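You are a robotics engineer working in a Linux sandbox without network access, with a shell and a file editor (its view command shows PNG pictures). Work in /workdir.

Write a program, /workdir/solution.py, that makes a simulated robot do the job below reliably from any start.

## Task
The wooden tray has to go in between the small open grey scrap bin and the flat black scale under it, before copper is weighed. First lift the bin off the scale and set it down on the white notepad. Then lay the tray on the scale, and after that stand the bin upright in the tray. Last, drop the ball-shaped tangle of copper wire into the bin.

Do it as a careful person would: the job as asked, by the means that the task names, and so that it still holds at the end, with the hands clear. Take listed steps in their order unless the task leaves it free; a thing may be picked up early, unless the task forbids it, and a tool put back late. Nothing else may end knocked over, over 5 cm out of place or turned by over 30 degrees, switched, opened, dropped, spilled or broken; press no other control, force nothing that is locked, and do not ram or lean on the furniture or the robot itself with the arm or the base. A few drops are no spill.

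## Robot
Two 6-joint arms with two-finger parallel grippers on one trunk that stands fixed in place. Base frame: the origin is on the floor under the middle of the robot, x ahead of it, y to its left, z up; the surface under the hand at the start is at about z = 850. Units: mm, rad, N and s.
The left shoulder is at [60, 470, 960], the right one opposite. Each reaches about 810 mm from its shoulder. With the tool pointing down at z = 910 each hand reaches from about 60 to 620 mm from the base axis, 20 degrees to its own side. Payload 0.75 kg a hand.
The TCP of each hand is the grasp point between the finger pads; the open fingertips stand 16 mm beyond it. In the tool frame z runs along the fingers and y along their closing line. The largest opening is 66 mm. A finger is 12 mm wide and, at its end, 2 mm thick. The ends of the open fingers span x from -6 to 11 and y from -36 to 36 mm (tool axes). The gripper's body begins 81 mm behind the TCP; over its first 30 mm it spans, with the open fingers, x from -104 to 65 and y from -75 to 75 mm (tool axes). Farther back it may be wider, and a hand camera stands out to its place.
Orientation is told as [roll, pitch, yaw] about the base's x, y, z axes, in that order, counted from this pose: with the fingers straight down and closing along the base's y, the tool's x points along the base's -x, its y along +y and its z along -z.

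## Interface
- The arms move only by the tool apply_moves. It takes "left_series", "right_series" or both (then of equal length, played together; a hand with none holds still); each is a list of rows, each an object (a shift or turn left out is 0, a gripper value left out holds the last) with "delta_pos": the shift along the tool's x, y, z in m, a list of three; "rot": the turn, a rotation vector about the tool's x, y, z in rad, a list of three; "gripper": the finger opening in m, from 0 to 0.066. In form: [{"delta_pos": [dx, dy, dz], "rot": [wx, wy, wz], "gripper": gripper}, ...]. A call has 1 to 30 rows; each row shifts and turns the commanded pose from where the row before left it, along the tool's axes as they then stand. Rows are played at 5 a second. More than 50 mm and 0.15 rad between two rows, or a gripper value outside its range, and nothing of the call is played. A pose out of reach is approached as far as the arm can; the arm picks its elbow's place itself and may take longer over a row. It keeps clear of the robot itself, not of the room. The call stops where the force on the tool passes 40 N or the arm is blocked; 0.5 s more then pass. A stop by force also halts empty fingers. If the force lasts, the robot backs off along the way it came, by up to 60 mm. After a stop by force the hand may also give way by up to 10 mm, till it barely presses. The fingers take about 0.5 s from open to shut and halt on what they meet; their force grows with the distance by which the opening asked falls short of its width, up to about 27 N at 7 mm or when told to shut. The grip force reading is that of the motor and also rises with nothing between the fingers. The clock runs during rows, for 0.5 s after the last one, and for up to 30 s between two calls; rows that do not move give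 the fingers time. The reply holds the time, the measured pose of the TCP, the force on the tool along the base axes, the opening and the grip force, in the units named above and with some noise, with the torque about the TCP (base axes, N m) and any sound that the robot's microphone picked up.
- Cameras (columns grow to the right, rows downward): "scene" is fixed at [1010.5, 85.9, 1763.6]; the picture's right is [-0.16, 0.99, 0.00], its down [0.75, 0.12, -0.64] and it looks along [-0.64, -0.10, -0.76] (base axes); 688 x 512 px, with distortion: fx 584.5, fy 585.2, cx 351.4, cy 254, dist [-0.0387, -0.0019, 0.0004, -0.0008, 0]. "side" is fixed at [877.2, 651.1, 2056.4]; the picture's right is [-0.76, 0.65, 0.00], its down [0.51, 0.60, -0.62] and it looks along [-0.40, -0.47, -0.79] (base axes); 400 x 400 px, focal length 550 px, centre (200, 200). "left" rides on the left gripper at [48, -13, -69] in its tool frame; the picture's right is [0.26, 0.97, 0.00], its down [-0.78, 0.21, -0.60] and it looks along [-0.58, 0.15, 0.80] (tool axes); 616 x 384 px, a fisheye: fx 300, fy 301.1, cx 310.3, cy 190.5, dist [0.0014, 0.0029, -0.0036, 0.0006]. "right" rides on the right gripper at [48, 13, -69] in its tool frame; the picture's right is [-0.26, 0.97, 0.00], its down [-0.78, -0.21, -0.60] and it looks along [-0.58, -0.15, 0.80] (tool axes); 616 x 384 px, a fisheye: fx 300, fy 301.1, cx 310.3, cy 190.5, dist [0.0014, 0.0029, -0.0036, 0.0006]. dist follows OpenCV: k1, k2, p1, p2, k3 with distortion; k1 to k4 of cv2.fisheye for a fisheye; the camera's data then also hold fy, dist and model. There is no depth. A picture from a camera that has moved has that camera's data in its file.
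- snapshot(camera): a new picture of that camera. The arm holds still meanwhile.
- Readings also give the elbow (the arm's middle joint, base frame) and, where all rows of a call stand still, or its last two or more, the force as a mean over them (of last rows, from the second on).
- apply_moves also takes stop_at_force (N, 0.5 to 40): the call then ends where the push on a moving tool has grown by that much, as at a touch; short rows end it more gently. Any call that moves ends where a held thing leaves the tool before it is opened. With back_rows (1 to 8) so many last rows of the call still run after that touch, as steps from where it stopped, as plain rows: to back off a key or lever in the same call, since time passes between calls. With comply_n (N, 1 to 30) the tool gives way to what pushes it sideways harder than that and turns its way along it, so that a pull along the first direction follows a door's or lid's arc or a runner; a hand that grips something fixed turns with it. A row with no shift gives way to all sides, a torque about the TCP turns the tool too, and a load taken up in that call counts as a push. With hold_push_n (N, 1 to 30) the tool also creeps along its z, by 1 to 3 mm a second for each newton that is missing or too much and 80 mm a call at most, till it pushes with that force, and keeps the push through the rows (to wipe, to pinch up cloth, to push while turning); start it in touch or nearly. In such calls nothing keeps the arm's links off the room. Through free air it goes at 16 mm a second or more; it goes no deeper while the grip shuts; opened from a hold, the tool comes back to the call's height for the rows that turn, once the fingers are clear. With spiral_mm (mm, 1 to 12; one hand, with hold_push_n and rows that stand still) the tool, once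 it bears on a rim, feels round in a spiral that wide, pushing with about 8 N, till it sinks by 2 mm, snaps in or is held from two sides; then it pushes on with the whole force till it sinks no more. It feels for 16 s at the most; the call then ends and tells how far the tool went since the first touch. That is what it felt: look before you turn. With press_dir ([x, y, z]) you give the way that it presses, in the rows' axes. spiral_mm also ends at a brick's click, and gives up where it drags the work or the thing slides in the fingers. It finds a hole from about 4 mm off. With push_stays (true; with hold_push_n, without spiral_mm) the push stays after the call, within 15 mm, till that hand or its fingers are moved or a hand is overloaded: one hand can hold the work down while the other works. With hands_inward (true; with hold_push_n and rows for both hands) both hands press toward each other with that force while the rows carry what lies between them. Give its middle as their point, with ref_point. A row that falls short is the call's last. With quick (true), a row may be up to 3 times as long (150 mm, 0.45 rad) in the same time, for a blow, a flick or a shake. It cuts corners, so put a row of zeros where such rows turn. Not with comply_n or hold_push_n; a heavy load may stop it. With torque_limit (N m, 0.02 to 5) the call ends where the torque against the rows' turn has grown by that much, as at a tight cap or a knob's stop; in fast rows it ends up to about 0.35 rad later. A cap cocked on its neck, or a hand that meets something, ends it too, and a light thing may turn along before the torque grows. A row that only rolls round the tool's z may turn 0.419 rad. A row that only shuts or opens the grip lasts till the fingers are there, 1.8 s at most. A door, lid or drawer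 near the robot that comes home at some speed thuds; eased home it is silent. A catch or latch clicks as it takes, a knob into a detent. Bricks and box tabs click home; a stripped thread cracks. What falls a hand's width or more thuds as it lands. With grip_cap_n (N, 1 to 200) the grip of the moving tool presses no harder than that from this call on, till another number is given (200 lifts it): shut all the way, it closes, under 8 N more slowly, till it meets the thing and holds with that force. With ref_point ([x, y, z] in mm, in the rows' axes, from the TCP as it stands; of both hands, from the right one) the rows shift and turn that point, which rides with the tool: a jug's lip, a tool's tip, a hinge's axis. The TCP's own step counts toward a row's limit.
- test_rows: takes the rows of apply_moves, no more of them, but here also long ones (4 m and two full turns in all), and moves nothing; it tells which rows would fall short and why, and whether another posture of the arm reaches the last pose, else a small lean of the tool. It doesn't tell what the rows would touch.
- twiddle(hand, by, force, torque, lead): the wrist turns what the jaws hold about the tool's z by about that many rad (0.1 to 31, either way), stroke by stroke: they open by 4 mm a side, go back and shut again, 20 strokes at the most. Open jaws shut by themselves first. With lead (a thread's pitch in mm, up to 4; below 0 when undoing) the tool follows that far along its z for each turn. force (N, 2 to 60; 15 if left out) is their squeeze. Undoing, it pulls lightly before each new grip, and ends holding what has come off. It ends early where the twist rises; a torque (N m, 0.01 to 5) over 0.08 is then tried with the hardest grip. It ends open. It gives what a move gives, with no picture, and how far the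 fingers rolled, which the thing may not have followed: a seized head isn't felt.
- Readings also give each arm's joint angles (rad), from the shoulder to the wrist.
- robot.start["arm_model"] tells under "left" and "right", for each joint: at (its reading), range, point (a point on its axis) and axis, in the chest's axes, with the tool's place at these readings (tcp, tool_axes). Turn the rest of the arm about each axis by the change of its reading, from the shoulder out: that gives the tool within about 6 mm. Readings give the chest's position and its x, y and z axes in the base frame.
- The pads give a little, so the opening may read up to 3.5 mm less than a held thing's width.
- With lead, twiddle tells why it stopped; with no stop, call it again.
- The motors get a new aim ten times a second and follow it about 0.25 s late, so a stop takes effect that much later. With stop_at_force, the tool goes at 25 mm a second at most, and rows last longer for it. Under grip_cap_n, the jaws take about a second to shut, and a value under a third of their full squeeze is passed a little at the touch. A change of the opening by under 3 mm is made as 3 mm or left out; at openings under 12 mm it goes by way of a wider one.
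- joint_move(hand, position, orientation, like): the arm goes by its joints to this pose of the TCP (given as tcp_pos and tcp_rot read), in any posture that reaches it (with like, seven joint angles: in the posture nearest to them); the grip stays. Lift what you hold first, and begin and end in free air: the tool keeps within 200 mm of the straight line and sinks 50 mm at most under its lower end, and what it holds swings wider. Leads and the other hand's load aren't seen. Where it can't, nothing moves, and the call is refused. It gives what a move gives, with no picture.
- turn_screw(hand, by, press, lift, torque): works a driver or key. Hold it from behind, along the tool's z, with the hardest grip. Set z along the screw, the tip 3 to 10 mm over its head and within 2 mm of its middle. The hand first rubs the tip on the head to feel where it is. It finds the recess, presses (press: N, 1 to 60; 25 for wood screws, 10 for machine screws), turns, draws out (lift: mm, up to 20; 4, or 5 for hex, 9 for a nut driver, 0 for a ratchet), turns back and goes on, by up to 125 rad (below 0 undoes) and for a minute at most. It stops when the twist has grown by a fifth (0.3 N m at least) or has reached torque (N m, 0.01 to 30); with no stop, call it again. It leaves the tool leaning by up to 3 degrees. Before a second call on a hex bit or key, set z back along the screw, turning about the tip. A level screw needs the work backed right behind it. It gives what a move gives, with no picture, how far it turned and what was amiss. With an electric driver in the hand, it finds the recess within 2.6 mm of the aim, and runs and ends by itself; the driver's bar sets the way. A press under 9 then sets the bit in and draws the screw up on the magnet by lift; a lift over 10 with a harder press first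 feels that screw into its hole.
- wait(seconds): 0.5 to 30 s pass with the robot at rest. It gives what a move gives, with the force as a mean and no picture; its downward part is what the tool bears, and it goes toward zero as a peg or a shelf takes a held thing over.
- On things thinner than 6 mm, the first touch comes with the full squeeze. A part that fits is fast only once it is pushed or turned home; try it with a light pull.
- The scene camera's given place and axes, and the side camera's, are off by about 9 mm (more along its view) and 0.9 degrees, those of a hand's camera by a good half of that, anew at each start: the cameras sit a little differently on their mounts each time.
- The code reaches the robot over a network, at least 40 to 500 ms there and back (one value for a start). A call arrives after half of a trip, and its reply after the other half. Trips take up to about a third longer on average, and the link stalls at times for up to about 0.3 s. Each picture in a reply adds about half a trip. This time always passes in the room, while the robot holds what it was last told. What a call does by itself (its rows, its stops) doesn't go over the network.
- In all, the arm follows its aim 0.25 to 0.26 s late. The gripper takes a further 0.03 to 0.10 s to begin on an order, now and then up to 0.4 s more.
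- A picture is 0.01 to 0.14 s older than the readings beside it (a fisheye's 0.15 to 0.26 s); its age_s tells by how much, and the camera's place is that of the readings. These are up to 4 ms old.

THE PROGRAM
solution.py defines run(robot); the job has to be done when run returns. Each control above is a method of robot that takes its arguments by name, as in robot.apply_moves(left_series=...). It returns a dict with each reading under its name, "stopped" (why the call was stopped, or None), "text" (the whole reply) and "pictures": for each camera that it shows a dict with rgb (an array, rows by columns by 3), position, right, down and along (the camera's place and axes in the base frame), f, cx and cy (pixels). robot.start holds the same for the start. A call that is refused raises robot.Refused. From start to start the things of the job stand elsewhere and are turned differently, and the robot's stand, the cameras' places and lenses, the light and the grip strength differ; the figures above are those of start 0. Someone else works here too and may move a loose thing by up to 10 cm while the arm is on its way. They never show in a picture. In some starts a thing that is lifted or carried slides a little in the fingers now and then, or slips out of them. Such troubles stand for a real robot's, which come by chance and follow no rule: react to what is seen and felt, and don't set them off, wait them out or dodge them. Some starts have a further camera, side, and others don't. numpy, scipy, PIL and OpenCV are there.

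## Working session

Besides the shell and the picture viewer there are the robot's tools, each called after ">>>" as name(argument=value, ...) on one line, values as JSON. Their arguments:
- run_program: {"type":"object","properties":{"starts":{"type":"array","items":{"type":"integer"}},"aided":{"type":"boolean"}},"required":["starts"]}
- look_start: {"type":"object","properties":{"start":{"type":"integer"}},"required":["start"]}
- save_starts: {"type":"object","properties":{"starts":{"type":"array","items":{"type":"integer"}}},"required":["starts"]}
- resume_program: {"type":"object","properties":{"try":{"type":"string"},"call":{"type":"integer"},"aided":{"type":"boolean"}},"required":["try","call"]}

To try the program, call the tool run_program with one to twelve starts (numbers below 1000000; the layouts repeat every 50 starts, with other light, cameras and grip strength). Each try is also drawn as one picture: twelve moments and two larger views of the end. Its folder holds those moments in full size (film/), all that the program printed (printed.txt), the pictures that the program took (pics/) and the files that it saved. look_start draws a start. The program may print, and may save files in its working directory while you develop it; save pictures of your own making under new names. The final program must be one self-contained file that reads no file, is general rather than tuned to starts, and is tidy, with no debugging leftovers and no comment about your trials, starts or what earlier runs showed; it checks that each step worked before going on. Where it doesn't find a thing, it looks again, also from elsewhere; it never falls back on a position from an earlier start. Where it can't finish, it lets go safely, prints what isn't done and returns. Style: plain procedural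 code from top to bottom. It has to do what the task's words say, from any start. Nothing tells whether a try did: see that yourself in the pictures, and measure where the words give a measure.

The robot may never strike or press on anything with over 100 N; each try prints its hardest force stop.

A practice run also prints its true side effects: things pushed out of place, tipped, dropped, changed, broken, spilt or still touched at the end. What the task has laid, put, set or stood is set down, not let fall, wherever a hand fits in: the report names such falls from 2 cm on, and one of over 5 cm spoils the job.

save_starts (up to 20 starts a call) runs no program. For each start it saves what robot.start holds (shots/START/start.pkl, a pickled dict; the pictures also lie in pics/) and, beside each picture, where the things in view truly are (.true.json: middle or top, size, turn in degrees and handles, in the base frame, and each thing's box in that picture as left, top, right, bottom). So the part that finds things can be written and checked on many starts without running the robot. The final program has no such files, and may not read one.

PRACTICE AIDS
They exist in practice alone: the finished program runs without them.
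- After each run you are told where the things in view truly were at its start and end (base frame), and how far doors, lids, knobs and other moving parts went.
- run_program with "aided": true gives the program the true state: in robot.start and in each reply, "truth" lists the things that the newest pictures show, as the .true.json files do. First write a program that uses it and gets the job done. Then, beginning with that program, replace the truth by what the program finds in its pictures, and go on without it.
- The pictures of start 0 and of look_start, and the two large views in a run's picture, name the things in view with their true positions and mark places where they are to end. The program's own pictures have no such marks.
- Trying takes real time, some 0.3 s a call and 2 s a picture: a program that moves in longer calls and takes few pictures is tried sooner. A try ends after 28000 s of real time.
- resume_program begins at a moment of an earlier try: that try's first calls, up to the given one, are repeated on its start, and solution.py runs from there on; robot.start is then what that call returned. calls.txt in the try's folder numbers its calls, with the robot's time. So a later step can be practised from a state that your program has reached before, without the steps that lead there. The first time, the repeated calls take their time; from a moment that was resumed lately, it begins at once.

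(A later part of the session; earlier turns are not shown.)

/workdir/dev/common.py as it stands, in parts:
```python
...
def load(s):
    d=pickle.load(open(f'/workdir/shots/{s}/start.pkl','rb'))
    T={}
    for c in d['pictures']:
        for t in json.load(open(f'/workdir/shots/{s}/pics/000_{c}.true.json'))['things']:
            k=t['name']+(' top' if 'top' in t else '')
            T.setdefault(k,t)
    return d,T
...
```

```bash
cd /workdir; cat dev/job.py; cat dev/stub.py dev/dbg.py solution.py
```

```text
from act import *


# ---------------------------------------------------------------- planning

HAND_FOR = {"bin": "right", "tray": "left", "wad": "left"}
HELD_OPENINGS = {"bin": (0.8, 9), "tray": (6, 19), "wad": (45, 67)}
# Outer points of the left hand with its fingers open: the rail, the fingers, the camera and the wrist.
BODY = np.array([[x, side * y, z] for side in (1, -1) for x, y, z in
                 ((24, 75, -81), (-24, 75, -81), (24, 75, -111), (24, 35, -81), (20, 62, -45), (-20, 62, -45),
                  (15, 48, -15), (35, 30, -150), (35, 30, -200))] + [[64, 12, -57], [64, -13, -57], [64, -38, -57]])


def camera_height(lean):
    """How far the hand camera's housing stays above the TCP of a leaning hand."""
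    return 57 * np.cos(lean) - 64 * np.sin(lean)


def gap(name, frame, other, other_frame):
    """The free distance in the plan between two things; below 0 where they overlap."""
    points = wad_outline(1e4 * UP)[0] if other == "wad" else SHAPES[other]["points"]
    beyond = np.abs(placed(inv(frame) @ other_frame, points)[:, :2]) - SIZES[name][:2]
    return (norm(np.maximum(beyond, 0), axis=1) + np.minimum(beyond.max(1), 0)).min()


def room(job, points):
    """By about how many mm the scene camera shows each point to be clear of the other things on the table."""
    view, distances = job["clutter"]
    camera = job["poses"]["scene"]
    return sample(distances, project(view, camera, points)) * norm(points - camera[:3, 3], axis=1) / view["f"]


def rim_grip(job, name, goals):
    """The easiest grip on a long wall that reaches the thing and one of its goals, in the thing's frame, and that goal."""
    hand, frame, options = HAND_FOR[name], job["poses"][name], []
    for lean in np.arange(0, 34, 3) * DEG:
        across, up = (72, 125 - min(15, camera_height(lean) - 4)) if name == "bin" else (95, 25)
        for goal, side, yaw, along in product(goals, (1, -1), (0, np.pi), (0, 25, 50)):
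            grip = tool([-along * np.cos(yaw), side * across, up], yaw, lean)
            worst = max(strain(job, hand, shifted(way @ grip, 30 * UP)) for way in (frame, goal))
            worst += 0.2 * strain(job, hand, between(frame, goal, 0.5) @ grip)
            options.append((worst + 25 * lean + (0.25 if name == "bin" else 0.8) * along + 8 * apart(frame, goal)[1]
                            + 0.02 * norm((frame @ grip)[:2, 3]), grip, goal))
    return min(options, key=lambda option: option[0])[1:]


def wad_grip(job):
    """A grip across the wad, from above, that is in reach and keeps the hand clear. The fingers turn a skew wad into line."""
    poses, options = job["poses"], []
    for end, skew, lean, aside in product((0, 180), range(-42, 43, 6), range(0, 46, 5), (-10, 0, 10)):
        grip = poses["wad"] @ tool([0, 0, 42], (end + skew) * DEG, lean * DEG, aside * DEG)
        points = placed(grip, BODY)
        clear = room(job, points[points[:, 2] < TABLE + 130]).min()
        for name in ("bin", "tray"):
            beyond = np.abs(placed(inv(poses[name]), points)) - SIZES[name]
            clear = min(clear, beyond.max(1).min() + 6)
        options.append((strain(job, "left", shifted(grip, 15 * UP)) + 2 * max(0, 16 - clear) + 0.014 * skew ** 2
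                        + 0.2 * lean + 0.5 * abs(aside), grip))
    return min(options, key=lambda option: option[0])[1]


def drop_pose(job):
    """Where the left hand gets the wad lowest into the bin."""
    frame, options = job["poses"]["bin"], []
    for along, lean in product((-45, -20, 0, 20, 45), np.arange(0, 56, 5) * DEG):
        place = placed(frame, [along, 0, 125 - min(25, camera_height(lean) - 8)])
        way = place - job["shoulder"]["left"]
        goal = tool(place, np.arctan2(way[1], way[0]), lean)
        options.append((strain(job, "left", pose(goal, [*place[:2], frame[2, 3] + 185])) + place[2] + 0.1 * abs(along), goal))
    return min(options, key=lambda option: option[0])[1]


def tray_goal(job):
    """Across the scale, clear of its keys on the near side, and as central as the wad and the bin allow."""
    poses, options = job["poses"], []
    for along, aside in product((31, 28), range(-36, 37, 4)):
        goal = poses["scale"] @ level([along, aside, 18], np.pi / 2)
        clear = min([9] + [gap("tray", goal, name, poses[name]) for name in (("wad", "bin") if bin_on_pad(job) else ("wad",))])
        options.append((0.2 * abs(aside) - 0.1 * along - clear, goal))
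    return min(options, key=lambda option: option[0])[1]


def pad_goal(job):
    """On the notepad, as central and as square to it as leaves room for the tray on the scale."""
    pad, tray, options = job["poses"]["pad"], tray_goal(job), []
    away = (pad - tray)[:3, 3] * [1, 1, 0] / norm((pad - tray)[:2, 3])
    for spin, shift in product(np.arange(-30, 91, 5) * DEG, range(0, 41, 5)):
        goal = level(pad[:3, 3] + shift * away + 8 * UP, yaw_of(job["poses"]["scale"]) + spin)
        skew = abs(wrap(yaw_of(goal) - yaw_of(pad), np.pi))
        options.append((0.5 * shift + 10 * skew + 5 * abs(spin) - min(25, gap("tray", tray, "bin", goal)), goal))
    return min(options, key=lambda option: option[0])[1]


def tray_path(job, goal):
    """Two way points that take the tray low over the table and round what stands there."""
    poses, options = job["poses"], []
    start = pose(poses["tray"], [*poses["tray"][:2, 3], goal[2, 3]])
    rim = SHAPES["tray"]["points"][SHAPES["tray"]["points"][:, 2] == 30]
    for back, first, second in product((0, 25, 50, 75), (0, 0.35, 0.6), (0.6, 0.8, 1)):
        one, two = between(start, goal, first), between(start, goal, second)
        way = [start, pose(start, [start[0, 3] - back, one[1, 3], goal[2, 3]]),
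               pose(goal, [start[0, 3] - back if second < 1 else goal[0, 3], two[1, 3], goal[2, 3]]), goal]
        steps = [between(a, b, share) for a, b in zip(way, way[1:]) for share in (0.25, 0.5, 0.75, 1)]
        crowding = 0
        for frame in steps:
            points = placed(frame, rim)
            clear = [25, *room(job, points)[points[:, 0] > poses["scale"][0, 3]]]
            crowding += 25 - min(clear + [gap("tray", frame, name, poses[name]) for name in ("wad", "bin")])
        worst = max(strain(job, "left", frame @ job["grips"]["tray"]) for frame in steps)
        options.append((worst + 0.5 * crowding + 0.2 * back + first + abs(second - 0.8), way[1:3]))
    return min(options, key=lambda option: option[0])[1]


# ---------------------------------------------------------------- checks

def lies_at(frame, goal, spans):
    """Whether a thing lies level and within these distances of a goal, along the goal's axes."""
    return tilt_of(frame) < 3.5 * DEG and (np.abs(placed(inv(goal), frame[:3, 3])) < spans).all()


def bin_on_pad(job):
    return lies_at(job["poses"]["bin"], shifted(job["poses"]["pad"], 8 * UP), (50, 50, 8))


def tray_on_scale(job):
    tray, middle = job["poses"]["tray"], job["poses"]["scale"] @ level([36, 0, 18], 0)
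    return lies_at(tray, middle, (15, 46, 8)) and abs(tray[:3, 0] @ middle[:3, 0]) < 0.1


def bin_in_tray(job):
    return lies_at(job["poses"]["bin"], job["poses"]["tray"] @ level([0, 0, 8], 0), (14, 26, 9))


def wad_in_bin(job, views):
    """Whether copper shows through the bin's mouth."""
    for view in views:
        camera, mouth = job["poses"][view["name"]], placed(job["poses"]["bin"], np.mgrid[-108:109:4, -64:65:4, 125:126].reshape(3, -1).T)
        if (sample(likeness(view, camera, "wad"), project(view, camera, mouth)) > 0.2).sum() > 25:
            return True
    return False


def holds(job, name):
    least, most = HELD_OPENINGS[name]
    return least < job["reply"][HAND_FOR[name] + "_grip_width"] < most


def check_grip(job, name):
    if not holds(job, name):
        raise Trouble("the %s is not in the fingers" % name)


def see_held(job, name):
    """Measure how the bin or the tray lies in the hand. Returns the fixed cameras' views."""
    *views, close = snap(job, *job["fixed"], HAND_FOR[name])
    check_grip(job, name)
    now = hand_pose(job, HAND_FOR[name])
    poses = dict(job["poses"], **{name: now @ inv(job["grips"][name])})
    poses, match = fit(views, poses, [name], {name: (now[:3, 3], spreads(5, 8, 6, 3))}, 24, 200)
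    if evidence(match[name]) < 0.15 * len(match[name]) + 3:
        raise Trouble("the %s is not seen in the hand" % name)
    job["poses"][name], job["grips"][name] = poses[name], inv(poses[name]) @ now
    return views


# ---------------------------------------------------------------- handling

def approach(job, name, plan, height):
    """Bring the open fingers over a thing, following it if it has been moved. Returns the hand's pose for the grip."""
    hand, poses = HAND_FOR[name], job["poses"]
    for _ in range(4):
        before, grip = poses[name], plan()
        travel(job, hand, shifted(grip, 55 * UP), height)
        *views, close = snap(job, *job["fixed"], hand)
        if not update(job, views, name, 0 if name == "wad" else 2):
            raise Trouble("the %s is no longer seen where it was" % name)
        distance, angle = apart(before, poses[name])
        if locate_hand(job, close, spreads(4, 3, 1.2, 1.2)) and distance < 15 and angle < 8 * DEG:
            return poses[name] @ inv(before) @ grip
    raise Trouble("the hand does not find its place over the %s" % name)


def shut_on(job, name):
    job["grips"][name] = inv(job["poses"][name]) @ hand_pose(job, HAND_FOR[name])
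    fingers(job, HAND_FOR[name], 0)
    check_grip(job, name)


def take_by_rim(job, name, goals):
    """Grip a long wall from above, unless the thing is held already. Returns the goal that suits the grip."""
    hand, poses = HAND_FOR[name], job["poses"]
    if name not in job["grips"]:
        fingers(job, hand, 44)
        grip = approach(job, name, lambda: poses[name] @ rim_grip(job, name, goals)[0], TABLE + 125)
        if lower(job, hand, grip, -14 if name == "tray" else 0) > 12:
            raise Trouble("the fingers do not get down over the %s's wall" % name)
        shut_on(job, name)
    return min(goals, key=lambda goal: strain(job, hand, shifted(goal, 30 * UP) @ job["grips"][name]) + 8 * apart(poses[name], goal)[1])


def carry(job, name, goal, within=6.0):
    hand = HAND_FOR[name]
    try:
        move(job, hand, goal @ job["grips"][name], within, 40, 10)
    finally:
        job["poses"][name] = hand_pose(job, hand) @ inv(job["grips"][name])
    check_grip(job, name)


def hover(job, name, goal, within):
    """Carry the thing to a pose and correct by sight till it is there. Returns the last views."""
    for _ in range(5):
        carry(job, name, goal, 0.6 * within)
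        views = see_held(job, name)
        miss = (job["poses"][name] - goal)[:3, 3] * [1, 1, 0.5]
        if max(norm(miss), 110 * apart(job["poses"][name], goal)[1]) < within:
            break
    return views


def lift(job, name, height):
    frame = job["poses"][name]
    hover(job, name, level([*frame[:2, 3], height], yaw_of(frame)), 7)


def set_down(job, name, goal, above, within):
    """Line the thing up over its goal, lower it till it bears, see that it sits right and let go."""
    hand = HAND_FOR[name]
    hover(job, name, shifted(goal, above * UP), within)
    lower(job, hand, goal @ job["grips"][name])
    see_held(job, name)
    if not lies_at(job["poses"][name], goal, (within + 4, within + 4, 9)):
        raise Trouble("the %s does not come to rest at its goal" % name)
    job["poses"][name] = level([*job["poses"][name][:2, 3], goal[2, 3]], yaw_of(job["poses"][name]))
    del job["grips"][name]
    fingers(job, hand, 34)


def withdraw(job):
    """Note what has slipped out, and take the empty hands up and away."""
    for name in [name for name in job["grips"] if not holds(job, name)]:
        frame = job["poses"][name]
        job["poses"][name] = level([*frame[:2, 3], TABLE if name == "wad" else frame[2, 3] - 25], yaw_of(frame))
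        job["loose"].add(name)
        del job["grips"][name]
    for hand in HANDS:
        now = hand_pose(job, hand)
        if hand not in [HAND_FOR[name] for name in job["grips"]]:
            if now[2, 3] < TABLE + 200:
                fingers(job, hand, max(34, job["reply"][hand + "_grip_width"]))
                move(job, hand, shifted(now, 35 * UP - 45 * now[:3, 2]), 15, 30)
            park(job, hand)


def look_over(job):
    """See where the free things are now. Look again through the hands' cameras, and from elsewhere, for one that is not found."""
    poses = job["poses"]
    views = snap(job, *job["fixed"])
    job["wad in bin"] = "wad" not in job["grips"] and wad_in_bin(job, views)
    for name in ("bin", "tray", "wad"):
        if name in job["grips"] or (name == "wad" and job["wad in bin"]):
            continue
        slack = 0 if name == "wad" else 15 if name in job["loose"] else 2
        if not update(job, views, name, slack) and not look_again(job, views, name, slack):
            raise Trouble("the %s is not found" % name)
        job["loose"].discard(name)
    job["clutter"] = views[0], clutter_map(views[0], poses)


def look_again(job, views, name, slack):
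    """Search for a thing through the cameras of the empty hands, from several places."""
    for place in ((290, 310), (330, 170), (380, 400)):
        for hand in set(HANDS) - {HAND_FOR[held] for held in job["grips"]}:
            travel(job, hand, tool([place[0], place[1] * (1 if hand == "left" else -1), TABLE + 280], 0, 15 * DEG))
            view, = snap(job, hand)
            locate_hand(job, view, spreads(4, 3, 1.2, 1.2))
            job["poses"][hand] = hand_pose(job, hand) @ job["mount"][hand]
            if update(job, [view], name, slack):
                return True
    return False


# ---------------------------------------------------------------- the steps

def bin_to_pad(job):
    """put the bin on the notepad"""
    poses = job["poses"]
    height = max(TABLE + 42, poses["tray"][2, 3] + 44 if gap("tray", poses["tray"], "bin", poses["bin"]) < -20 else 0)
    take_by_rim(job, "bin", [pad_goal(job)])
    lift(job, "bin", height)
    halfway = between(poses["bin"], shifted(pad_goal(job), (height - TABLE - 8) * UP), 0.35)
    update(job, hover(job, "bin", halfway, 14), "pad")
    goal = pad_goal(job)
    set_down(job, "bin", goal, height - goal[2, 3], 7)


def tray_to_scale(job):
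    """lay the tray on the scale"""
    poses = job["poses"]
    if "wad" in job["grips"]:
        put_down(job, "wad")
        return
    if "tray" not in job["grips"]:
        views = snap(job, *job["fixed"])
        if not update(job, views, "scale") and gap("tray", poses["tray"], "scale", poses["scale"]) > 0 and not look_again(job, views, "scale", 0):
            raise Trouble("the scale is not found")
    goal = tray_goal(job)
    goal = take_by_rim(job, "tray", [goal, goal @ level([0, 0, 0], np.pi)])
    lift(job, "tray", goal[2, 3] + 22)
    for way in tray_path(job, shifted(goal, 22 * UP)):
        views = hover(job, "tray", way, 12)
    set_down(job, "tray", goal, 22, 4)


def take_wad(job):
    """pick up the wad"""
    fingers(job, "left", 66)
    grip = approach(job, "wad", lambda: wad_grip(job), TABLE + (200 if bin_in_tray(job) else 115))
    move(job, "left", shifted(grip, 52 * (UP - grip[:3, 1] * grip[2, 1])), 4)
    lower(job, "left", grip, 0)
    shut_on(job, "wad")
    carry(job, "wad", shifted(job["poses"]["wad"], 22 * UP), 8)
    if not bin_in_tray(job):
        now = hand_pose(job, "left")
        for way in (between(now, pose(now, [*job["free place"], now[2, 3]]), share) for share in (0.5, 1)):
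            carry(job, "wad", way @ inv(job["grips"]["wad"]), 10)


def bin_to_tray(job):
    """stand the bin in the tray"""
    poses = job["poses"]
    goal = level(poses["tray"][:3, 3] + 8 * UP, yaw_of(poses["tray"]))
    goal = take_by_rim(job, "bin", [goal, goal @ level([0, 0, 0], np.pi)])
    lift(job, "bin", goal[2, 3] + 38)
    update(job, hover(job, "bin", between(poses["bin"], shifted(goal, 38 * UP), 0.4), 12), "tray")
    goal = nearer_end(level(poses["tray"][:3, 3] + 8 * UP, yaw_of(poses["tray"])), goal)
    set_down(job, "bin", goal, 38, 3)


def drop_wad(job):
    """drop the wad into the bin"""
    goal = drop_pose(job)
    travel(job, "left", pose(goal, [*goal[:2, 3], job["poses"]["bin"][2, 3] + 188]), job["poses"]["bin"][2, 3] + 188)
    check_grip(job, "wad")
    lower(job, "left", goal, 0)
    job["poses"]["wad"] = shifted(job["poses"]["bin"], 5 * UP)
    for _ in range(4):
        fingers(job, "left", 66)
        if fingers(job, "left", 30) < 40:
            break


def put_down(job, name):
    """Lower a held thing straight down till it bears, and let go."""
    hand = HAND_FOR[name]
    frame = hand_pose(job, hand) @ inv(job["grips"][name])
    lower(job, hand, pose(frame, [*frame[:2, 3], TABLE]) @ job["grips"][name])
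    job["poses"][name] = hand_pose(job, hand) @ inv(job["grips"].pop(name))
    fingers(job, hand, 66 if name == "wad" else 34)


def next_step(job):
    if not tray_on_scale(job):
        return tray_to_scale if bin_on_pad(job) else bin_to_pad
    if "wad" not in job["grips"] and not job["wad in bin"]:
        return take_wad
    if not bin_in_tray(job):
        return bin_to_tray
    return drop_wad if "wad" in job["grips"] else None


def begin(robot):
    start = robot.start
    job = {"robot": robot, "reply": start, "poses": {}, "grips": {}, "mount": {}, "loose": set(),
           "fixed": [name for name in ("scene", "side") if name in start["pictures"]],
           "error": {hand: np.eye(4) for hand in HANDS},
           "shoulder": {hand: np.add(start["chest position"], start["arm_model"][hand]["point"][1]) for hand in HANDS}}
    job["told mount"] = {hand: inv(reading(job, hand)) @ make_view(hand, start["pictures"][hand], None)["told"] for hand in HANDS}
    return job


def calibrate(job):
    calibrate_fixed(job)
    for hand in HANDS:
        calibrate_hand(job, hand)
    poses = job["poses"]
    for name in HEIGHTS:
        if name not in poses and not look_again(job, [], name, 0):
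            raise Trouble("the %s is not found" % name)
    poses["scale"] = nearer_end(poses["bin"] @ level([-20, 0, -18], 0), np.eye(4))
    job["free place"] = poses["tray"][:2, 3]


def work(job):
    task = None
    for _ in range(24):
        try:
            withdraw(job)
            if "scale" not in job["poses"]:
                calibrate(job)
            if not {"bin", "tray"} & set(job["grips"]):
                look_over(job)
                task = next_step(job)
            if task is None:
                print("The job is done.")
                return
            task(job)
        except Trouble as trouble:
            print("Trouble:", trouble)
    print("Not done")
import sys; sys.path.insert(0,'/workdir/dev')
import dbg, act, job as J
NAMES='snap update locate_hand calibrate_fixed calibrate_mount calibrate_hand see_held lower fingers travel hover take_by_rim set_down bin_to_pad tray_to_scale take_wad bin_to_tray drop_wad put_down look_again wad_in_bin'.split()
dbg.hook(vars(act),NAMES)
for n in NAMES:
    if hasattr(act,n): setattr(J,n,getattr(act,n))
dbg.hook(vars(J),[n for n in NAMES if not hasattr(act,n)])
"""development hooks: log calls, compare with truth, keep views"""
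import pickle, sys, time, numpy as np
from see import *
np.set_printoptions(precision=1,suppress=True,linewidth=200)
D=dict(truth={},n=0,looks=[])
def log(*a):
    with open('dbg.txt','a') as f: print(*a,file=f)
def tp(t,n):
    off=dict(bin=-90,tray=0,pad=90,scale=90,wad=90)[n]; return np.array(t['centre']),t['yaw']+off,t['tilt']
NM={'parts bin':'bin','wooden tray':'tray','notepad':'pad','kitchen scale':'scale','tangled copper wad':'wad'}
MID=dict(bin=62.8,tray=15,pad=4,scale=9,wad=36)
def compare(job,names=None):
    T=D['truth']; o=''
    if 'G' not in D and all(n in T and n in job['poses'] for n in('bin','tray','pad')):
        A=np.array([placed(job['poses'][n],MID[n]*UP) for n in('bin','tray','pad')]); B=np.array([T[n]['centre'] for n in('bin','tray','pad')],float); a,b=A-A.mean(0),B-B.mean(0)
        R=turn(np.arctan2(np.cross(a,b)[:,2].sum(),(a*b)[:,:2].sum())*UP); D['G']=pose(R,B.mean(0)-R@A.mean(0))
    for n in names or job['poses']:
        if n not in MID or n not in job['poses']: continue
        F=job['poses'][n]; o+=f' | {n} {placed(F,MID[n]*UP)} y{yaw_of(F)/DEG:.1f} t{tilt_of(F)/DEG:.1f}'
        if n in T and 'G' in D:
            c,y,t=tp(T[n],n); F=D['G']@F; o+=f' (e {placed(F,MID[n]*UP)-c} {wrap(yaw_of(F)/DEG-y,180):.0f} T{t})'
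    return o
class Spy:
    def __init__(s,r): s.r=r; s.start=r.start; s.Refused=r.Refused; s.job=None
    def __getattr__(s,k):
        def call(**kw):
            r=getattr(s.r,k)(**kw); D['n']+=1
            for t in r.get('truth',[]) if k=='snapshot' else []:
                if t['name'] in NM and 'centre' in t: D['truth'][NM[t['name']]]=t
            if k=='apply_moves' and s.job:
                h=[x for x in kw if x.endswith('_series')][0][:-7]; rows=kw[h+'_series']
                from act import reading
                a=reading(s.job,h); a0=a[:3,3].copy()
                for w in rows: a=a@pose(turn(w.get('rot',[0,0,0])),1000*np.array(w.get('delta_pos',[0,0,0])))
                extra=[l for l in r['text'].split('\n') if l.split(':')[0] not in r and not l.startswith('stops so far')]
                log(f"  #{D['n']} t{r['t']} {h[0]} n{len(rows)} {np.array(r[h+'_tcp_pos'])} {np.degrees(r[h+'_tcp_rot'])} cmd {a[:3,3]-a0} miss {r[h+'_tcp_pos']-a[:3,3]} g{r[h+'_grip_width']}/{r[h+'_finger_force']:.0f} F{np.round(r[h+'_force']).astype(int)}",*extra)
            return r
        return call
def hook(G,names):
    for nm in names:
        if nm not in G: continue
        def mk(nm,f):
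            def w(job,*a,**k):
                if isinstance(job['robot'],Spy): job['robot'].job=job
                args=[x if isinstance(x,(str,int,float)) else x['name'] if isinstance(x,dict) and 'name' in x else x[:3,3] if getattr(x,'shape',0)==(4,4) else '.' for x in a]
                if nm not in('update','locate_hand','snap','calibrate_mount'): log('>',nm,*args)
                before={n:p.copy() for n,p in job.get('poses',{}).items()}; eb=dict(job['error'])
                try: r=f(job,*a,**k)
                except Exception as e: log('!',nm,repr(e)[:300]); raise
                if nm=='snap':
                    D['looks'].append(dict(n=D['n'],views=[{k:x for k,x in v.items() if k not in('log','copper')} for v in r],truth=dict(D['truth']),job={k:(dict(x) if isinstance(x,dict) else x) for k,x in job.items() if k!='robot'}))
                    D['looks'][-1]['job']['reply'].pop('pictures',None); pickle.dump(D['looks'][-1],open('look%03d.pkl'%D['n'],'wb')); log('  snap',D['n'],*a)
                elif nm=='locate_hand':
                    h=a[0]['name']; e=job['error'][h]; log('< hand',h,r,e[:3,3],angles(e)/DEG)
                elif nm in('update','calibrate_fixed','see_held','look_close'):
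                    log('<',nm,r if not isinstance(r,np.ndarray) else '',compare(job,[x for x in a if isinstance(x,str) and x in MID] or None))
                elif isinstance(r,(bool,float,np.floating,np.bool_)): log('<',nm,r)
                return r
            return w
        G[nm]=mk(nm,G[nm])
def save(job):
    pickle.dump((D['n'],D.get('G'),{k:v for k,v in job.items() if k not in('robot','reply')}),open('job.pkl','wb'))
def resume(robot,folder):
    D['n'],G,job=pickle.load(open('/workdir/runs/%s/job.pkl'%folder,'rb'))
    if G is not None: D['G']=G
    job['robot']=Spy(robot); job['robot'].job=job; job['reply']=robot.start
    return job
import sys; sys.path.insert(0,'/workdir/dev')
from stub import *
from job import *
def run(robot):
    job=begin(dbg.Spy(robot))
    work(job)
    dbg.save(job)
```

```bash
cd /workdir; ls runs/016_start37 runs/016_start37/film; cat runs/016_start37/printed.txt | head -40; grep -n "take_wad" runs/016_start37/dbg.txt | head; awk '/> take_wad/{f=1} f' runs/016_start37/dbg.txt | head -90 | cut -c1-260
```

```text
runs/016_start37:
calls.txt
dbg.txt
film
film.png
job.pkl
look007.pkl
look010.pkl
look013.pkl
look016.pkl
look024.pkl
look037.pkl
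look044.pkl
look053.pkl
look058.pkl
look071.pkl
look082.pkl
look085.pkl
look094.pkl
look111.pkl
look115.pkl
look125.pkl
look132.pkl
look149.pkl
look161.pkl
look171.pkl
look190.pkl
look208.pkl
look226.pkl
look247.pkl
look265.pkl
look283.pkl
look303.pkl
look321.pkl
look341.pkl
look362.pkl
look382.pkl
look400.pkl
look420.pkl
look439.pkl
pics
printed.txt
solution.py

runs/016_start37/film:
00_0s.png
01_39s.png
02_71s.png
03_102s.png
04_140s.png
05_198s.png
06_279s.png
07_328s.png
08_381s.png
09_436s.png
10_489s.png
11_555s.png
Trouble: the wad is not in the fingers
Trouble: the left arm stopped in row 1 (left hand): the force on the tool passed its limit at 40 N (the readings are from after the stop); the commanded pose is now the measured one
Trouble: the left arm stopped in row 1 (left hand): the force on the tool passed its limit at 40 N (the readings are from after the stop); the commanded pose is now the measured one
Trouble: the left arm stopped in row 1 (left hand): the force on the tool passed its limit at 40 N (the readings are from after the stop); the commanded pose is now the measured one
Trouble: the left arm stopped in row 2 (left hand): the force on the tool passed its limit at 40 N (the readings are from after the stop); the commanded pose is now the measured one
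Trouble: the left arm stopped in row 1 (left hand): the force on the tool passed its limit at 40 N (the readings are from after the stop); the commanded pose is now the measured one
Trouble: the left arm stopped in row 2 (left hand): the force on the tool passed its limit at 40 N (the readings are from after the stop); the commanded pose is now the measured one
Trouble: the left arm stopped in row 1 (left hand): the force on the tool passed its limit at 40 N (the readings are from after the stop); the commanded pose is now the measured one
Trouble: the left arm stopped in row 2 (left hand): the force on the tool passed its limit at 40 N (the readings are from after the stop); the commanded pose is now the measured one
Trouble: the left arm stopped in row 2 (left hand): the force on the tool passed its limit at 40 N (the readings are from after the stop); the commanded pose is now the measured one
Trouble: the left arm stopped in row 2 (left hand): the force on the tool passed its limit at 40 N (the readings are from after the stop); the commanded pose is now the measured one
Trouble: the left arm stopped in row 2 (left hand): the force on the tool passed its limit at 40 N (the readings are from after the stop); the commanded pose is now the measured one
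Trouble: the left arm stopped in row 1 (left hand): the force on the tool passed its limit at 40 N (the readings are from after the stop); the commanded pose is now the measured one
Trouble: the left arm stopped in row 2 (left hand): the force on the tool passed its limit at 40 N (the readings are from after the stop); the commanded pose is now the measured one
Trouble: the left arm stopped in row 2 (left hand): the force on the tool passed its limit at 40 N (the readings are from after the stop); the commanded pose is now the measured one
Trouble: the left arm stopped in row 2 (left hand): the force on the tool passed its limit at 40 N (the readings are from after the stop); the commanded pose is now the measured one
Trouble: the left arm stopped in row 2 (left hand): the force on the tool passed its limit at 40 N (the readings are from after the stop); the commanded pose is now the measured one
Trouble: the left arm stopped in row 2 (left hand): the force on the tool passed its limit at 40 N (the readings are from after the stop); the commanded pose is now the measured one
Trouble: the left arm stopped in row 2 (left hand): the force on the tool passed its limit at 40 N (the readings are from after the stop); the commanded pose is now the measured one
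Trouble: the left arm stopped in row 2 (left hand): the force on the tool passed its limit at 40 N (the readings are from after the stop); the commanded pose is now the measured one
Trouble: the left arm stopped in row 2 (left hand): the force on the tool passed its limit at 40 N (the readings are from after the stop); the commanded pose is now the measured one
Trouble: the left arm stopped in row 2 (left hand): the force on the tool passed its limit at 40 N (the readings are from after the stop); the commanded pose is now the measured one
Not done
4332:> take_wad
4357:! take_wad Trouble('the wad is not in the fingers')
4376:> take_wad
4388:! take_wad Trouble('the left arm stopped in row 1 (left hand): the force on the tool passed its limit at 40 N (the readings are from after the stop); the commanded pose is now the measured one')
4407:> take_wad
4419:! take_wad Trouble('the left arm stopped in row 1 (left hand): the force on the tool passed its limit at 40 N (the readings are from after the stop); the commanded pose is now the measured one')
4438:> take_wad
4451:! take_wad Trouble('the left arm stopped in row 1 (left hand): the force on the tool passed its limit at 40 N (the readings are from after the stop); the commanded pose is now the measured one')
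4474:> take_wad
4486:! take_wad Trouble('the left arm stopped in row 1 (left hand): the force on the tool passed its limit at 40 N (the readings are from after the stop); the commanded pose is now the measured one')
> take_wad
> fingers left 66
  #162 t168.4 l n4 [ 286.2  307.  1127.7] [ 1.7 -6.7 -0.9] cmd [0. 0. 0.] miss [0.1 0.8 0.4] g65.7/0 F[ 2 -1  2]
< fingers 65.7
> travel left [650.6  87.8 947. ] 965.0
  #163 t170.0 l n4 [ 371.9  256.3 1091.1] [ -0.1 -16.6 -14.5] cmd [ 90.6 -56.  -41.4] miss [-4.9  5.3  4.8] g65.7/0 F[-12   8  -8]
  #164 t171.6 l n5 [ 467.   193.9 1044.8] [  1.5 -25.8 -30.1] cmd [ 95.5 -61.4 -46.2] miss [-0.4 -1.  -0.1] g65.7/0 F[-15   9  -6]
  #165 t173.1 l n4 [ 558.8  138.9 1003.9] [  4.9 -34.8 -46.4] cmd [ 91.  -55.  -41.3] miss [0.8 0.  0.4] g65.7/0 F[-18  12  -4]
  #166 t174.5 l n4 [650.2  80.  961.8] [ 14.  -42.5 -66.8] cmd [ 89.8 -56.1 -41.8] miss [ 1.6 -2.8 -0.3] g65.7/0 F[-30  17  -5]
  #167 t175.5 l n2 [650.7  81.2 943.6] [ 13.2 -42.7 -66.2] cmd [ -1.6   2.8 -17.7] miss [ 2.1 -1.6 -0.5] g65.7/0 F[13 -8  5]
  snap 171 scene side left
< update True  | wad [650.7  87.5 886. ] y82.2 t0.0 (e [-0.7 -0.4  0.1] -2 T0)
< hand left True [0.3 4.7 5.3] [-1.5 -0.9 -0.1]
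  #172 t178.5 l n1 [645.4  81.1 920.8] [ 12.7 -41.2 -64.6] cmd [-7.4 -3.3 -5.7] miss [  2.3   3.3 -16.3] g65.7/0 F[ 27 -14   1]
  #173 t179.6 l n2 [642.4  77.9 929.3] [ 13.2 -41.9 -64.8] cmd [-2.3 -3.3 16.3] miss [-0.7  0.1 -7.8] g65.7/0 F[ 30 -19   0]
  #174 t180.4 l n1 [642.9  77.9 934.7] [ 13.9 -42.3 -65.5] cmd [ 0.7 -0.1  7.8] miss [-0.2  0.1 -2.4] g65.7/0 F[16 -9 -5]
> lower left [650.7  87.5 892. ] 0
  #175 t181.8 l n4 [643.8  76.3 934.8] [ 14.5 -43.2 -66.1] cmd [  2.4   1.5 -13. ] miss [-1.5 -3.1 13.1] g65.7/0 F[ 23 -14   2]
  #176 t183.3 l n4 [645.5  78.5 933.3] [ 14.6 -43.3 -66. ] cmd [  1.5   3.  -13. ] miss [ 0.2 -0.8 11.5] g65.7/0 F[-1  1  0]
  #177 t184.8 l n4 [645.5  79.5 929.6] [ 14.4 -43.1 -65.8] cmd [  0.1   1.  -13.3] miss [-0.1 -0.   9.6] g65.7/0 F[-8  3  2]
  #178 t185.6 l n1 [643.5  80.5 926.6] [ 13.4 -42.3 -65.3] cmd [-1.1 -0.8  7.8] miss [ -0.9   1.8 -10.8] g65.7/0 F[-25  14  -4]
< lower 42.640731175456004
> fingers left 0
  #179 t187.5 l n4 [643.7  78.5 933.9] [ 14.  -42.7 -65.7] cmd [0. 0. 0.] miss [ 0.2 -2.   7.3] g0.0/26 F[-21  13  -2]
< fingers 0.0
! take_wad Trouble('the wad is not in the fingers')
> fingers left 34
  #180 t190.4 l n4 [643.8  78.3 933.7] [ 14.  -42.8 -65.7] cmd [0. 0. 0.] miss [ 0.1 -0.2 -0.2] g34.1/0 F[ 9 -5  2]
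< fingers 34.1
  #181 t191.4 l n2 [637.5  86.  930.2] [ 12.7 -41.2 -65. ] cmd [-7.5  7.9 22.1] miss [  1.2  -0.2 -25.6] g34.1/0 F[ 29 -18  -1]
  #182 t192.8 l n4 [629.   94.4 979.4] [ 14.1 -42.7 -65.4] cmd [-8.8  8.  47.7] miss [0.3 0.4 1.5] g34.1/0 F[ 27 -16   1]
  #183 t193.9 l n2 [ 621.2  101.3 1001. ] [ 14.2 -42.9 -66.1] cmd [-7.8  7.5 20.7] miss [ 0.  -0.6  0.9] g34.1/0 F[ 26 -16   3]
> travel left [ 290.  310. 1130.]
  #184 t195.3 l n4 [ 540.5  154.  1038. ] [  5.8 -36.  -46.1] cmd [-82.9  51.   30.9] miss [2.2 1.7 6.1] g34.1/0 F[ 20 -11   4]
  #185 t196.9 l n4 [ 454.2  204.3 1065.3] [  1.8 -27.1 -29.3] cmd [-85.   49.3  24.8] miss [-1.3  1.   2.5] g34.1/0 F[ 15 -11   4]
  #186 t198.3 l n4 [ 372.8  254.6 1095.2] [ -0.1 -17.2 -14.4] cmd [-81.6  50.   28.5] miss [0.2 0.3 1.4] g34.1/0 F[12 -7  6]
  #187 t199.8 l n4 [ 288.4  306.2 1128.1] [ 1.4 -7.7 -0.2] cmd [-83.1  50.7  29.5] miss [-1.3  0.9  3.4] g34.1/0 F[11 -7  9]
> travel right [ 290. -310. 1130.]
  snap 190 scene side
> wad_in_bin .
< wad_in_bin False
< update True  | bin [ 427.9 -307.5  920.9] y-0.5 t0.4 (e [-0.1  0.8  1. ] -0 T0)
< update True  | tray [518.3 -53.3 883.1] y90.3 t0.0 (e [0.4 0.2 0.1] 1 T0)
< update True  | wad [678.1 105.8 886. ] y117.6 t0.0 (e [-0.5 -0.   0.1] -0 T0)
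> take_wad
> fingers left 66
  #191 t206.0 l n4 [ 287.1  307.3 1127.8] [ 1.7 -7.5 -0.2] cmd [0. 0. 0.] miss [-0.5  0.3 -0.3] g66.0/0 F[1 0 2]
< fingers 66.0
> travel left [678.1 105.8 947. ] 965.0
  #192 t207.5 l n4 [ 376.   257.3 1089. ] [  1.4 -16.3 -10.3] cmd [ 97.7 -51.5 -42. ] miss [-8.8  1.5  3.2] g66.0/0 F[-11   8  -9]
  #193 t209.2 l n5 [ 484.3  203.4 1045.1] [  3.4 -26.1 -21.3] cmd [106.4 -53.1 -45.3] miss [ 1.9 -0.8  1.4] g66.0/0 F[-14  10  -7]
  #194 t210.6 l n4 [ 580.1  151.4 1001.4] [  7.7 -34.5 -33.7] cmd [ 95.8 -50.7 -43.4] miss [-0.  -1.3 -0.3] g66.0/0 F[-19  11  -4]
  #195 t212.0 l n4 [681.   98.1 963.5] [ 14.6 -42.9 -48.8] cmd [ 97.7 -50.3 -41.7] miss [ 3.2 -3.   3.8] g66.0/0 F[-29  18  -5]
  #196 t213.1 l n2 [679.  100.4 927.2] [ 14.  -41.4 -48.3] cmd [ -3.2   3.  -21.8] miss [  1.2  -0.7 -14.5] g66.0/0 F[ 24 -14   4]
  #197 t214.2 l n1 [678.1 102.4 924.8] [ 14.2 -41.3 -48. ] cmd [-1.2  0.7 14.5] miss [  0.3   1.3 -16.9] g66.0/0 F[-2  2 -2]
! travel Trouble('the left arm stopped in row 1 (left hand): the force on the tool passed its limit at 40 N (the readings are from after the stop); the commanded pose is now the measured one')
! take_wad Trouble('the left arm stopped in row 1 (left hand): the force on the tool passed its limit at 40 N (the readings are from after the stop); the commanded pose is now the measured one')
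> fingers left 66.0
  #198 t215.6 l n4 [678.1 102.3 924.7] [ 14.2 -41.3 -47.9] cmd [0. 0. 0.] miss [ 0.  -0.1 -0.1] g66.0/0 F[-3  1  1]
< fingers 66.0
  #199 t216.7 l n2 [669.6 107.  928.7] [ 13.8 -40.1 -47.7] cmd [-9.3  5.  22.4] miss [  0.8  -0.3 -18.4] g66.0/0 F[ 32 -20  -1]
  #200 t217.9 l n3 [660.4 112.7 970.3] [ 14.1 -41.2 -47.8] cmd [-10.1   5.3  40.7] miss [0.9 0.4 0.9] g66.0/0 F[ 32 -19   2]
  #201 t218.9 l n2 [649.2 118.4 991.3] [ 14.2 -41.3 -48. ] cmd [-10.2   4.6  21.5] miss [-1.   1.1 -0.5] g66.0/0 F[ 30 -19   5]
> travel left [ 290.  310. 1130.]
  #202 t220.4 l n4 [ 561.1  164.4 1030.8] [  7.4 -34.8 -33.8] cmd [-89.9  46.7  33.3] miss [ 1.8 -0.7  6.2] g66.0/0 F[ 20 -12   3]
  #203 t221.8 l n4 [ 468.1  212.  1062. ] [  3.4 -25.9 -21.1] cmd [-91.6  47.4  27.2] miss [-1.4  0.2  4. ] g66.0/0 F[ 16 -10   4]
  #204 t223.2 l n4 [ 379.7  257.9 1094.7] [  1.6 -16.8 -10.5] cmd [-88.5  46.6  29.3] miss [ 0.1 -0.7  3.4] g66.0/0 F[13 -8  7]
  #205 t224.8 l n4 [ 287.2  307.  1128. ] [ 1.5 -7.4 -0.1] cmd [-90.   47.4  30. ] miss [-2.5  1.7  3.3] g66.0/0 F[10 -6  6]
> travel right [ 290. -310. 1130.]
  snap 208 scene side
> wad_in_bin .
< wad_in_bin False
< update True  | bin [ 428.  -307.5  920.9] y-0.5 t0.3 (e [-0.1  0.8  1. ] -0 T0)
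< update True  | tray [518.3 -53.4 883. ] y90.4 t0.0 (e [0.3 0.2 0.1] 1 T0)
< update True  | wad [678.4 106.1 886. ] y117.5 t0.0 (e [-0.1  0.3  0.1] -0 T0)
> take_wad
> fingers left 66
  #209 t230.1 l n4 [ 285.6  307.2 1127.7] [ 1.6 -7.1  0.1] cmd [0. 0. 0.] miss [-0.5  0.1 -0.2] g66.0/0 F[ 7 -4  3]
< fingers 66.0
> travel left [678.4 106.1 947. ] 965.0
  #210 t231.6 l n4 [ 376.5  256.7 1087.6] [  1.1 -16.5 -10.2] cmd [ 98.1 -51.5 -42. ] miss [-7.2  1.   1.9] g66.0/0 F[-11   8  -8]
  #211 t233.3 l n5 [ 483.   203.  1043.3] [  3.5 -25.6 -21.5] cmd [105.4 -52.4 -43.9] miss [ 1.1 -1.3 -0.4] g66.0/0 F[-14   9  -4]
  #212 t234.8 l n4 [ 580.8  153.4 1002.7] [  7.4 -34.7 -33.8] cmd [ 97.  -50.2 -41.6] miss [0.8 0.6 1. ] g66.0/0 F[-19  12  -4]
  #213 t236.2 l n4 [681.5 100.9 962.2] [ 14.8 -42.6 -48.6] cmd [ 97.3 -52.  -43. ] miss [ 3.4 -0.5  2.5] g66.0/0 F[-30  18  -5]
  #214 t237.2 l n2 [679.6 100.9 930.8] [ 14.4 -41.7 -48.6] cmd [ -3.4   0.5 -20.5] miss [  1.5  -0.5 -10.9] g66.0/0 F[ 22 -13   4]
  #215 t238.5 l n1 [677.9 101.5 923.1] [ 13.9 -41.3 -48.4] cmd [-1.5  0.5 10.9] miss [ -0.2   0.1 -18.6] g66.0/0 F[ 16 -10   4]
! travel Trouble('the left arm stopped in row 1 (left hand): the force on the tool passed its limit at 40 N (the readings are from after the stop); the commanded pose is now the measured one')
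! take_wad Trouble('the left arm stopped in row 1 (left hand): the force on the tool passed its limit at 40 N (the readings are from after the stop); the commanded pose is now the measured one')
> fingers left 66.0
  #216 t239.9 l n4 [677.8 101.5 922.8] [ 13.9 -41.2 -48.4] cmd [0. 0. 0.] miss [-0.1  0.  -0.3] g66.0/0 F[15 -9  2]
```

```bash
cd /workdir; python3 - <<'E'
import pickle,json,numpy as np,glob
np.set_printoptions(precision=3,suppress=True,linewidth=200)
s=pickle.load(open('shots/0/start.pkl','rb'))
print([k for k in s])
for h in('left','right'):
    for k,v in s['arm_model'][h].items(): print(h,k,np.array(v).tolist())
E
cat dev/common.py | head -40; cat dev/t9.py; cat dev/wplan.py | head -60; cat dev/carton.py | tail -20
```

```text
['stopped', 'text', 't', 'left_tcp_pos', 'left_tcp_rot', 'left_force', 'left_wrist_torque', 'left_grip_width', 'left_finger_force', 'left_joint angles', 'left_elbow', 'right_tcp_pos', 'right_tcp_rot', 'right_force', 'right_wrist_torque', 'right_grip_width', 'right_finger_force', 'right_joint angles', 'right_elbow', 'chest position', 'chest axes', 'pictures', 'arm_model']
left at [1.03812, 0.19059, 0.0, 0.90495, -0.00017, 2.05774, 1.0376]
left range [[-3.05433, 3.05433], [-1.81514, 1.22173], [0.0, 0.0], [0.03491, 3.10669], [-3.05433, 3.05433], [-1.8326, 2.19911], [-3.05433, 3.05433]]
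left point [[60.0, 470.0, -48.0], [60.0, 470.0, 0.0], [60.0, 470.0, 0.0], [118.6, 370.7, 283.3], [208.9, 217.5, 374.8], [254.0, 140.9, 420.6], [253.4, 142.0, 315.8]]
left axis [[0.0, 0.0, -1.0], [0.8614, 0.5079, 0.0], [0.0, 0.0, 0.0], [0.8614, 0.5079, 0.0], [-0.4516, 0.7659, -0.4576], [0.8614, 0.5079, 0.0001], [0.0059, -0.0101, 0.9999]]
left slides [False, False, False, False, False, False, False]
left tcp [252.9, 142.9, 220.9]
left tool_axes [[-1.0, -0.0004, 0.0051], [-0.0003, 0.9999, 0.0101], [-0.0051, 0.0101, -0.9999]]
right at [1.0451, 0.37786, 0.0, 0.61645, 0.0, 2.15915, 1.04266]
right range [[-3.05433, 3.05433], [-1.81514, 1.22173], [0.0, 0.0], [0.03491, 3.10669], [-3.05433, 3.05433], [-1.8326, 2.19911], [-3.05433, 3.05433]]
right point [[60.0, -470.0, -48.1], [60.0, -470.0, 0.0], [60.0, -470.0, 0.0], [143.3, -326.4, 256.9], [227.5, -181.3, 365.9], [269.5, -108.8, 420.4], [268.9, -109.9, 315.6]]
right axis [[0.0, 0.0, 1.0], [-0.865, 0.5018, 0.0], [0.0, 0.0, 0.0], [-0.865, 0.5018, 0.0], [0.4207, 0.7252, 0.545], [-0.865, 0.5018, 0.0], [-0.006, -0.0103, -0.9999]]
right slides [False, False, False, False, False, False, False]
right tcp [268.4, -110.9, 220.6]
right tool_axes [[-1.0, -0.0017, 0.0052], [-0.0017, 0.9999, -0.0103], [-0.0052, -0.0103, -0.9999]]
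import pickle, json, os, numpy as np, cv2
def load(s):
    d=pickle.load(open(f'/workdir/shots/{s}/start.pkl','rb'))
    T={}
    for c in d['pictures']:
        for t in json.load(open(f'/workdir/shots/{s}/pics/000_{c}.true.json'))['things']:
            k=t['name']+(' top' if 'top' in t else '')
            T.setdefault(k,t)
    return d,T
from scipy.spatial.transform import Rotation as Rot
R0=np.diag([-1.,1,-1])
def rz(a): 
    c,s=np.cos(a),np.sin(a); return np.array([[c,-s,0],[s,c,0],[0,0,1.]])
def T_(R,p):
    T=np.eye(4); T[:3,:3]=R; T[:3,3]=p; return T
def campose(p):
    R=np.column_stack([p['right'],p['down'],p['along']]); U,_,V=np.linalg.svd(R)
    return T_(U@V,p['position'])
def tcp(r,h): return T_(Rot.from_euler('xyz',r[h+'_tcp_rot']).as_matrix()@R0,r[h+'_tcp_pos'])
def ap(T,P): return np.asarray(P,float)@T[:3,:3].T+T[:3,3]
def proj(p,Q):
    x,y,z=Q[...,0],Q[...,1],Q[...,2]; k=p.get('dist',np.zeros(5))
    if p.get('model')=='fisheye':
        r=np.hypot(x,y)+1e-9; t=np.arctan2(r,z); t2=t*t
        s=t*(1+t2*(k[0]+t2*(k[1]+t2*(k[2]+t2*k[3]))))/r; u,v=x*s,y*s
    else:
        x,y=x/z,y/z; r2=x*x+y*y; s=1+r2*(k[0]+r2*(k[1]+r2*k[4]))
        u=x*s+2*k[2]*x*y+k[3]*(r2+2*x*x); v=y*s+k[2]*(r2+2*y*y)+2*k[3]*x*y
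    return np.stack([p['f']*u+p['cx'],p.get('fy',p['f'])*v+p['cy']],-1)
def rect(p,C,z,x0,x1,y0,y1,res=1.):
    X,Y=np.meshgrid(np.arange(x0,x1,res),np.arange(y0,y1,res),indexing='ij')
    uv=proj(p,ap(np.linalg.inv(C),np.stack([X,Y,X*0+z],-1))).astype(np.float32)
    return cv2.remap(p['rgb'],uv[...,0],uv[...,1],cv2.INTER_CUBIC)
from wplan import *
import time
for s in range(40):
    job=layout(s); P=job['poses']; t=time.time()
    st=pickle.load(open(f'/workdir/shots/{s}/start.pkl','rb')); v=make_view('scene',st['pictures']['scene'],np.zeros((0,4)))
    cams=pickle.load(open('cams.pkl','rb')) if s==0 else cams
    P['scene']=v['told']
    names=['bin','tray','pad','wad']
    Q,_=fit([v],P,names,{'scene':(v['told'][:3,3],spreads(15,10,1,1))},28,200); P['scene']=Q['scene']
    job['clutter']=v,clutter_map(v,P)
    CPw=placed(P['scale']@CF,CP)
    pg=pad_goal(job); g1,_=rim_grip(job,'bin',[pg]); l1=length(job,shifted(P['bin']@g1,30*UP),'right'); P['bin']=pg
    tg=tray_goal(job); g2,tg=rim_grip(job,'tray',[tg,tg@level([0,0,0],np.pi)]); job['grips']['tray']=g2
    way=[shifted(P['tray'],40*UP)]+tray_path(job,shifted(tg,22*UP))+[shifted(tg,22*UP)]
    steps=[between(a,b,k) for a,b in zip(way,way[1:]) for k in np.linspace(0,1,9)]
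    def cg(f):
        b=np.abs(placed(inv(f),CPw)[:,:2])-[130,100]; return (norm(np.maximum(b,0),axis=1)+np.minimum(b.max(1),0)).min()
    tr='tray l%.0f carton %.0f wad %.0f bin %.0f minx %.0f side %.0f'%(max(length(job,f@g2) for f in steps),min(map(cg,steps)),min(gap('tray',f,'wad',P['wad']) for f in steps),min(gap('tray',f,'bin',P['bin']) for f in steps),min(f[0,3] for f in steps)-P['scale'][0,3],tg[1,3]-P['scale'][1,3])
    P['tray']=tg
    g=wad_grip(job); hd=np.degrees(np.arctan2(-g[0,1],g[1,1])); 
    wd='wad l%.0f sk%.0f lean%.0f as%.0f c%.0f'%(length(job,g),wrap(hd-np.degrees(yaw_of(P['wad'])),180),np.degrees(np.arccos(-g[2,2])),np.degrees(np.arcsin(g[2,1])),clear(g,CPw))
    bg=shifted(tg,8*UP); g3,bg=rim_grip(job,'bin',[bg,bg@level([0,0,0],np.pi)])
    b2='bin2 l%.0f st%.0f/%.0f al%.0f lean%.0f rot%.0f'%(length(job,shifted(bg@g3,30*UP),'right'),strain(job,'right',shifted(pg@g3,55*UP)),strain(job,'right',shifted(bg@g3,30*UP)),g3[0,3],np.degrees(np.arccos(-g3[2,2])),np.degrees(wrap(yaw_of(bg)-yaw_of(pg))))
    P['bin']=bg; d=drop_pose(job)
    print(s,'bin l%.0f al%.0f lean%.0f'%(l1,g1[0,3],np.degrees(np.arccos(-g1[2,2]))),'|',tr,'|',wd,'|',b2,'| drop l%.0f z%.0f'%(length(job,pose(d,[*d[:2,3],1064])),d[2,3]),'t%.0f'%(time.time()-t),'' if 'side' in st['pictures'] else 'NS')
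import sys; sys.path.insert(0,'/workdir/dev')
import json,glob
from carton import *
from job import *
CP=np.vstack([np.linspace(a,b,25) for a,b in carton_edges()])
def layout(s):
    T={}
    for f in glob.glob(f'/workdir/shots/{s}/pics/*.true.json'):
        d=json.load(open(f))
        for t in (d if isinstance(d,list) else d.get('things',d)):
            if 'centre' in t: T[t['name']]=t
    P={}
    for n,k,off in (('wad','tangled copper wad',90),('scale','kitchen scale',90),('tray','wooden tray',0),('pad','notepad',90),('bin','parts bin',-90)):
        P[n]=level([*T[k]['centre'][:2],868 if n=='bin' else 850],(T[k]['yaw']+off)*DEG)
    return dict(poses=P,grips={},error={h:np.eye(4) for h in HANDS},shoulder={'left':np.array([60,470,960.]),'right':np.array([60,-470,960.])})
def clear(g,pts):
    q=placed(inv(g),pts); best=1e9
    for b in BOXES:
        b=np.array(b,float); d=np.abs(q-b.mean(1))-(b[:,1]-b[:,0])/2
        best=min(best,(norm(np.maximum(d,0),axis=1)+np.minimum(d.max(1),0)).min())
    return best
def length(job,g,h='left'): return norm(g[:3,3]-200*g[:3,2]-job['shoulder'][h])
if __name__=='__main__':
  for s in range(40):
    job=layout(s); P=job['poses']; w=P['wad']; pts=placed(P['scale']@CF,CP)
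    az=np.arctan2(w[1,3]-470,w[0,3]-60); lam=az+wrap(yaw_of(w)-az,np.pi)
    opts=[]
    for d in range(-40,41,5):
        for L in range(0,46,5):
            for a in (0,10):
                g=tool([*w[:2,3],892],lam+d*DEG,L*DEG,a*DEG)
                c=clear(g,pts); st=strain(job,'left',shifted(g,20*UP))
                opts.append((st+2*max(0,15-c)+0.3*abs(d)+0.3*L+a*.5,d,L,a,round(c),round(length(job,g)),round(np.degrees(lam)+d)))
    print(s,'mis %.0f'%np.degrees(lam-az),min(opts)[1:],end=' | ' if s%2==0 else '\n')
BOXES=[((-25,25),(-75,75),(-111,-81)),((-22,25),(-62,62),(-81,-45)),((30,65),(-35,10),(-95,-56)),((-35,35),(-35,35),(-200,-111)),((-104,-25),(-30,30),(-125,-95))]
def box_edges(b):
    P=np.array([[x,y,z] for x in b[0] for y in b[1] for z in b[2]],float)
    return np.array([(P[i],P[j]) for i in range(8) for j in range(i) if bin(i^j).count('1')==1])
if __name__=='__main__':
    import glob,act
    ims=[]
    for f,k,crop in ((sorted(glob.glob('runs/012_start3/look*.pkl'))[1],0,(200,512,300,688)),('runs/010_start0/look010.pkl',None,None),('runs/010_start0/look007.pkl',1,(150,400,50,300))):
        if k is None: J0=pickle.load(open(f,'rb'))['job']; continue
        L=pickle.load(open(f,'rb')); J=L['job'] if k==0 else J0; v=L['views'][k]; s=624/(crop[1]-crop[0])
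        im=cv2.resize(v['rgb'][crop[0]:crop[1],crop[2]:crop[3]],None,fx=s,fy=s,interpolation=cv2.INTER_CUBIC)
        sc=J['poses']['scale'] if 'scale' in J['poses'] else J['poses']['bin']@level([-20,0,-18],0)
        def dr(E,c):
            for e in E:
                p=(project(v,J['poses'][v['name']],e)-[crop[2],crop[0]]+.5)*s-.5; cv2.line(im,tuple(map(int,p[0])),tuple(map(int,p[1])),c,1,cv2.LINE_AA)
        dr(placed(sc@CF,carton_edges()),(0,255,255))
        if k==0:
            for b in BOXES: dr(placed(act.hand_pose(J,'left'),box_edges(b)),(255,255,0))
        ims.append(im)
    cv2.imwrite('dev/a.jpg',np.hstack(ims)[...,::-1])
```

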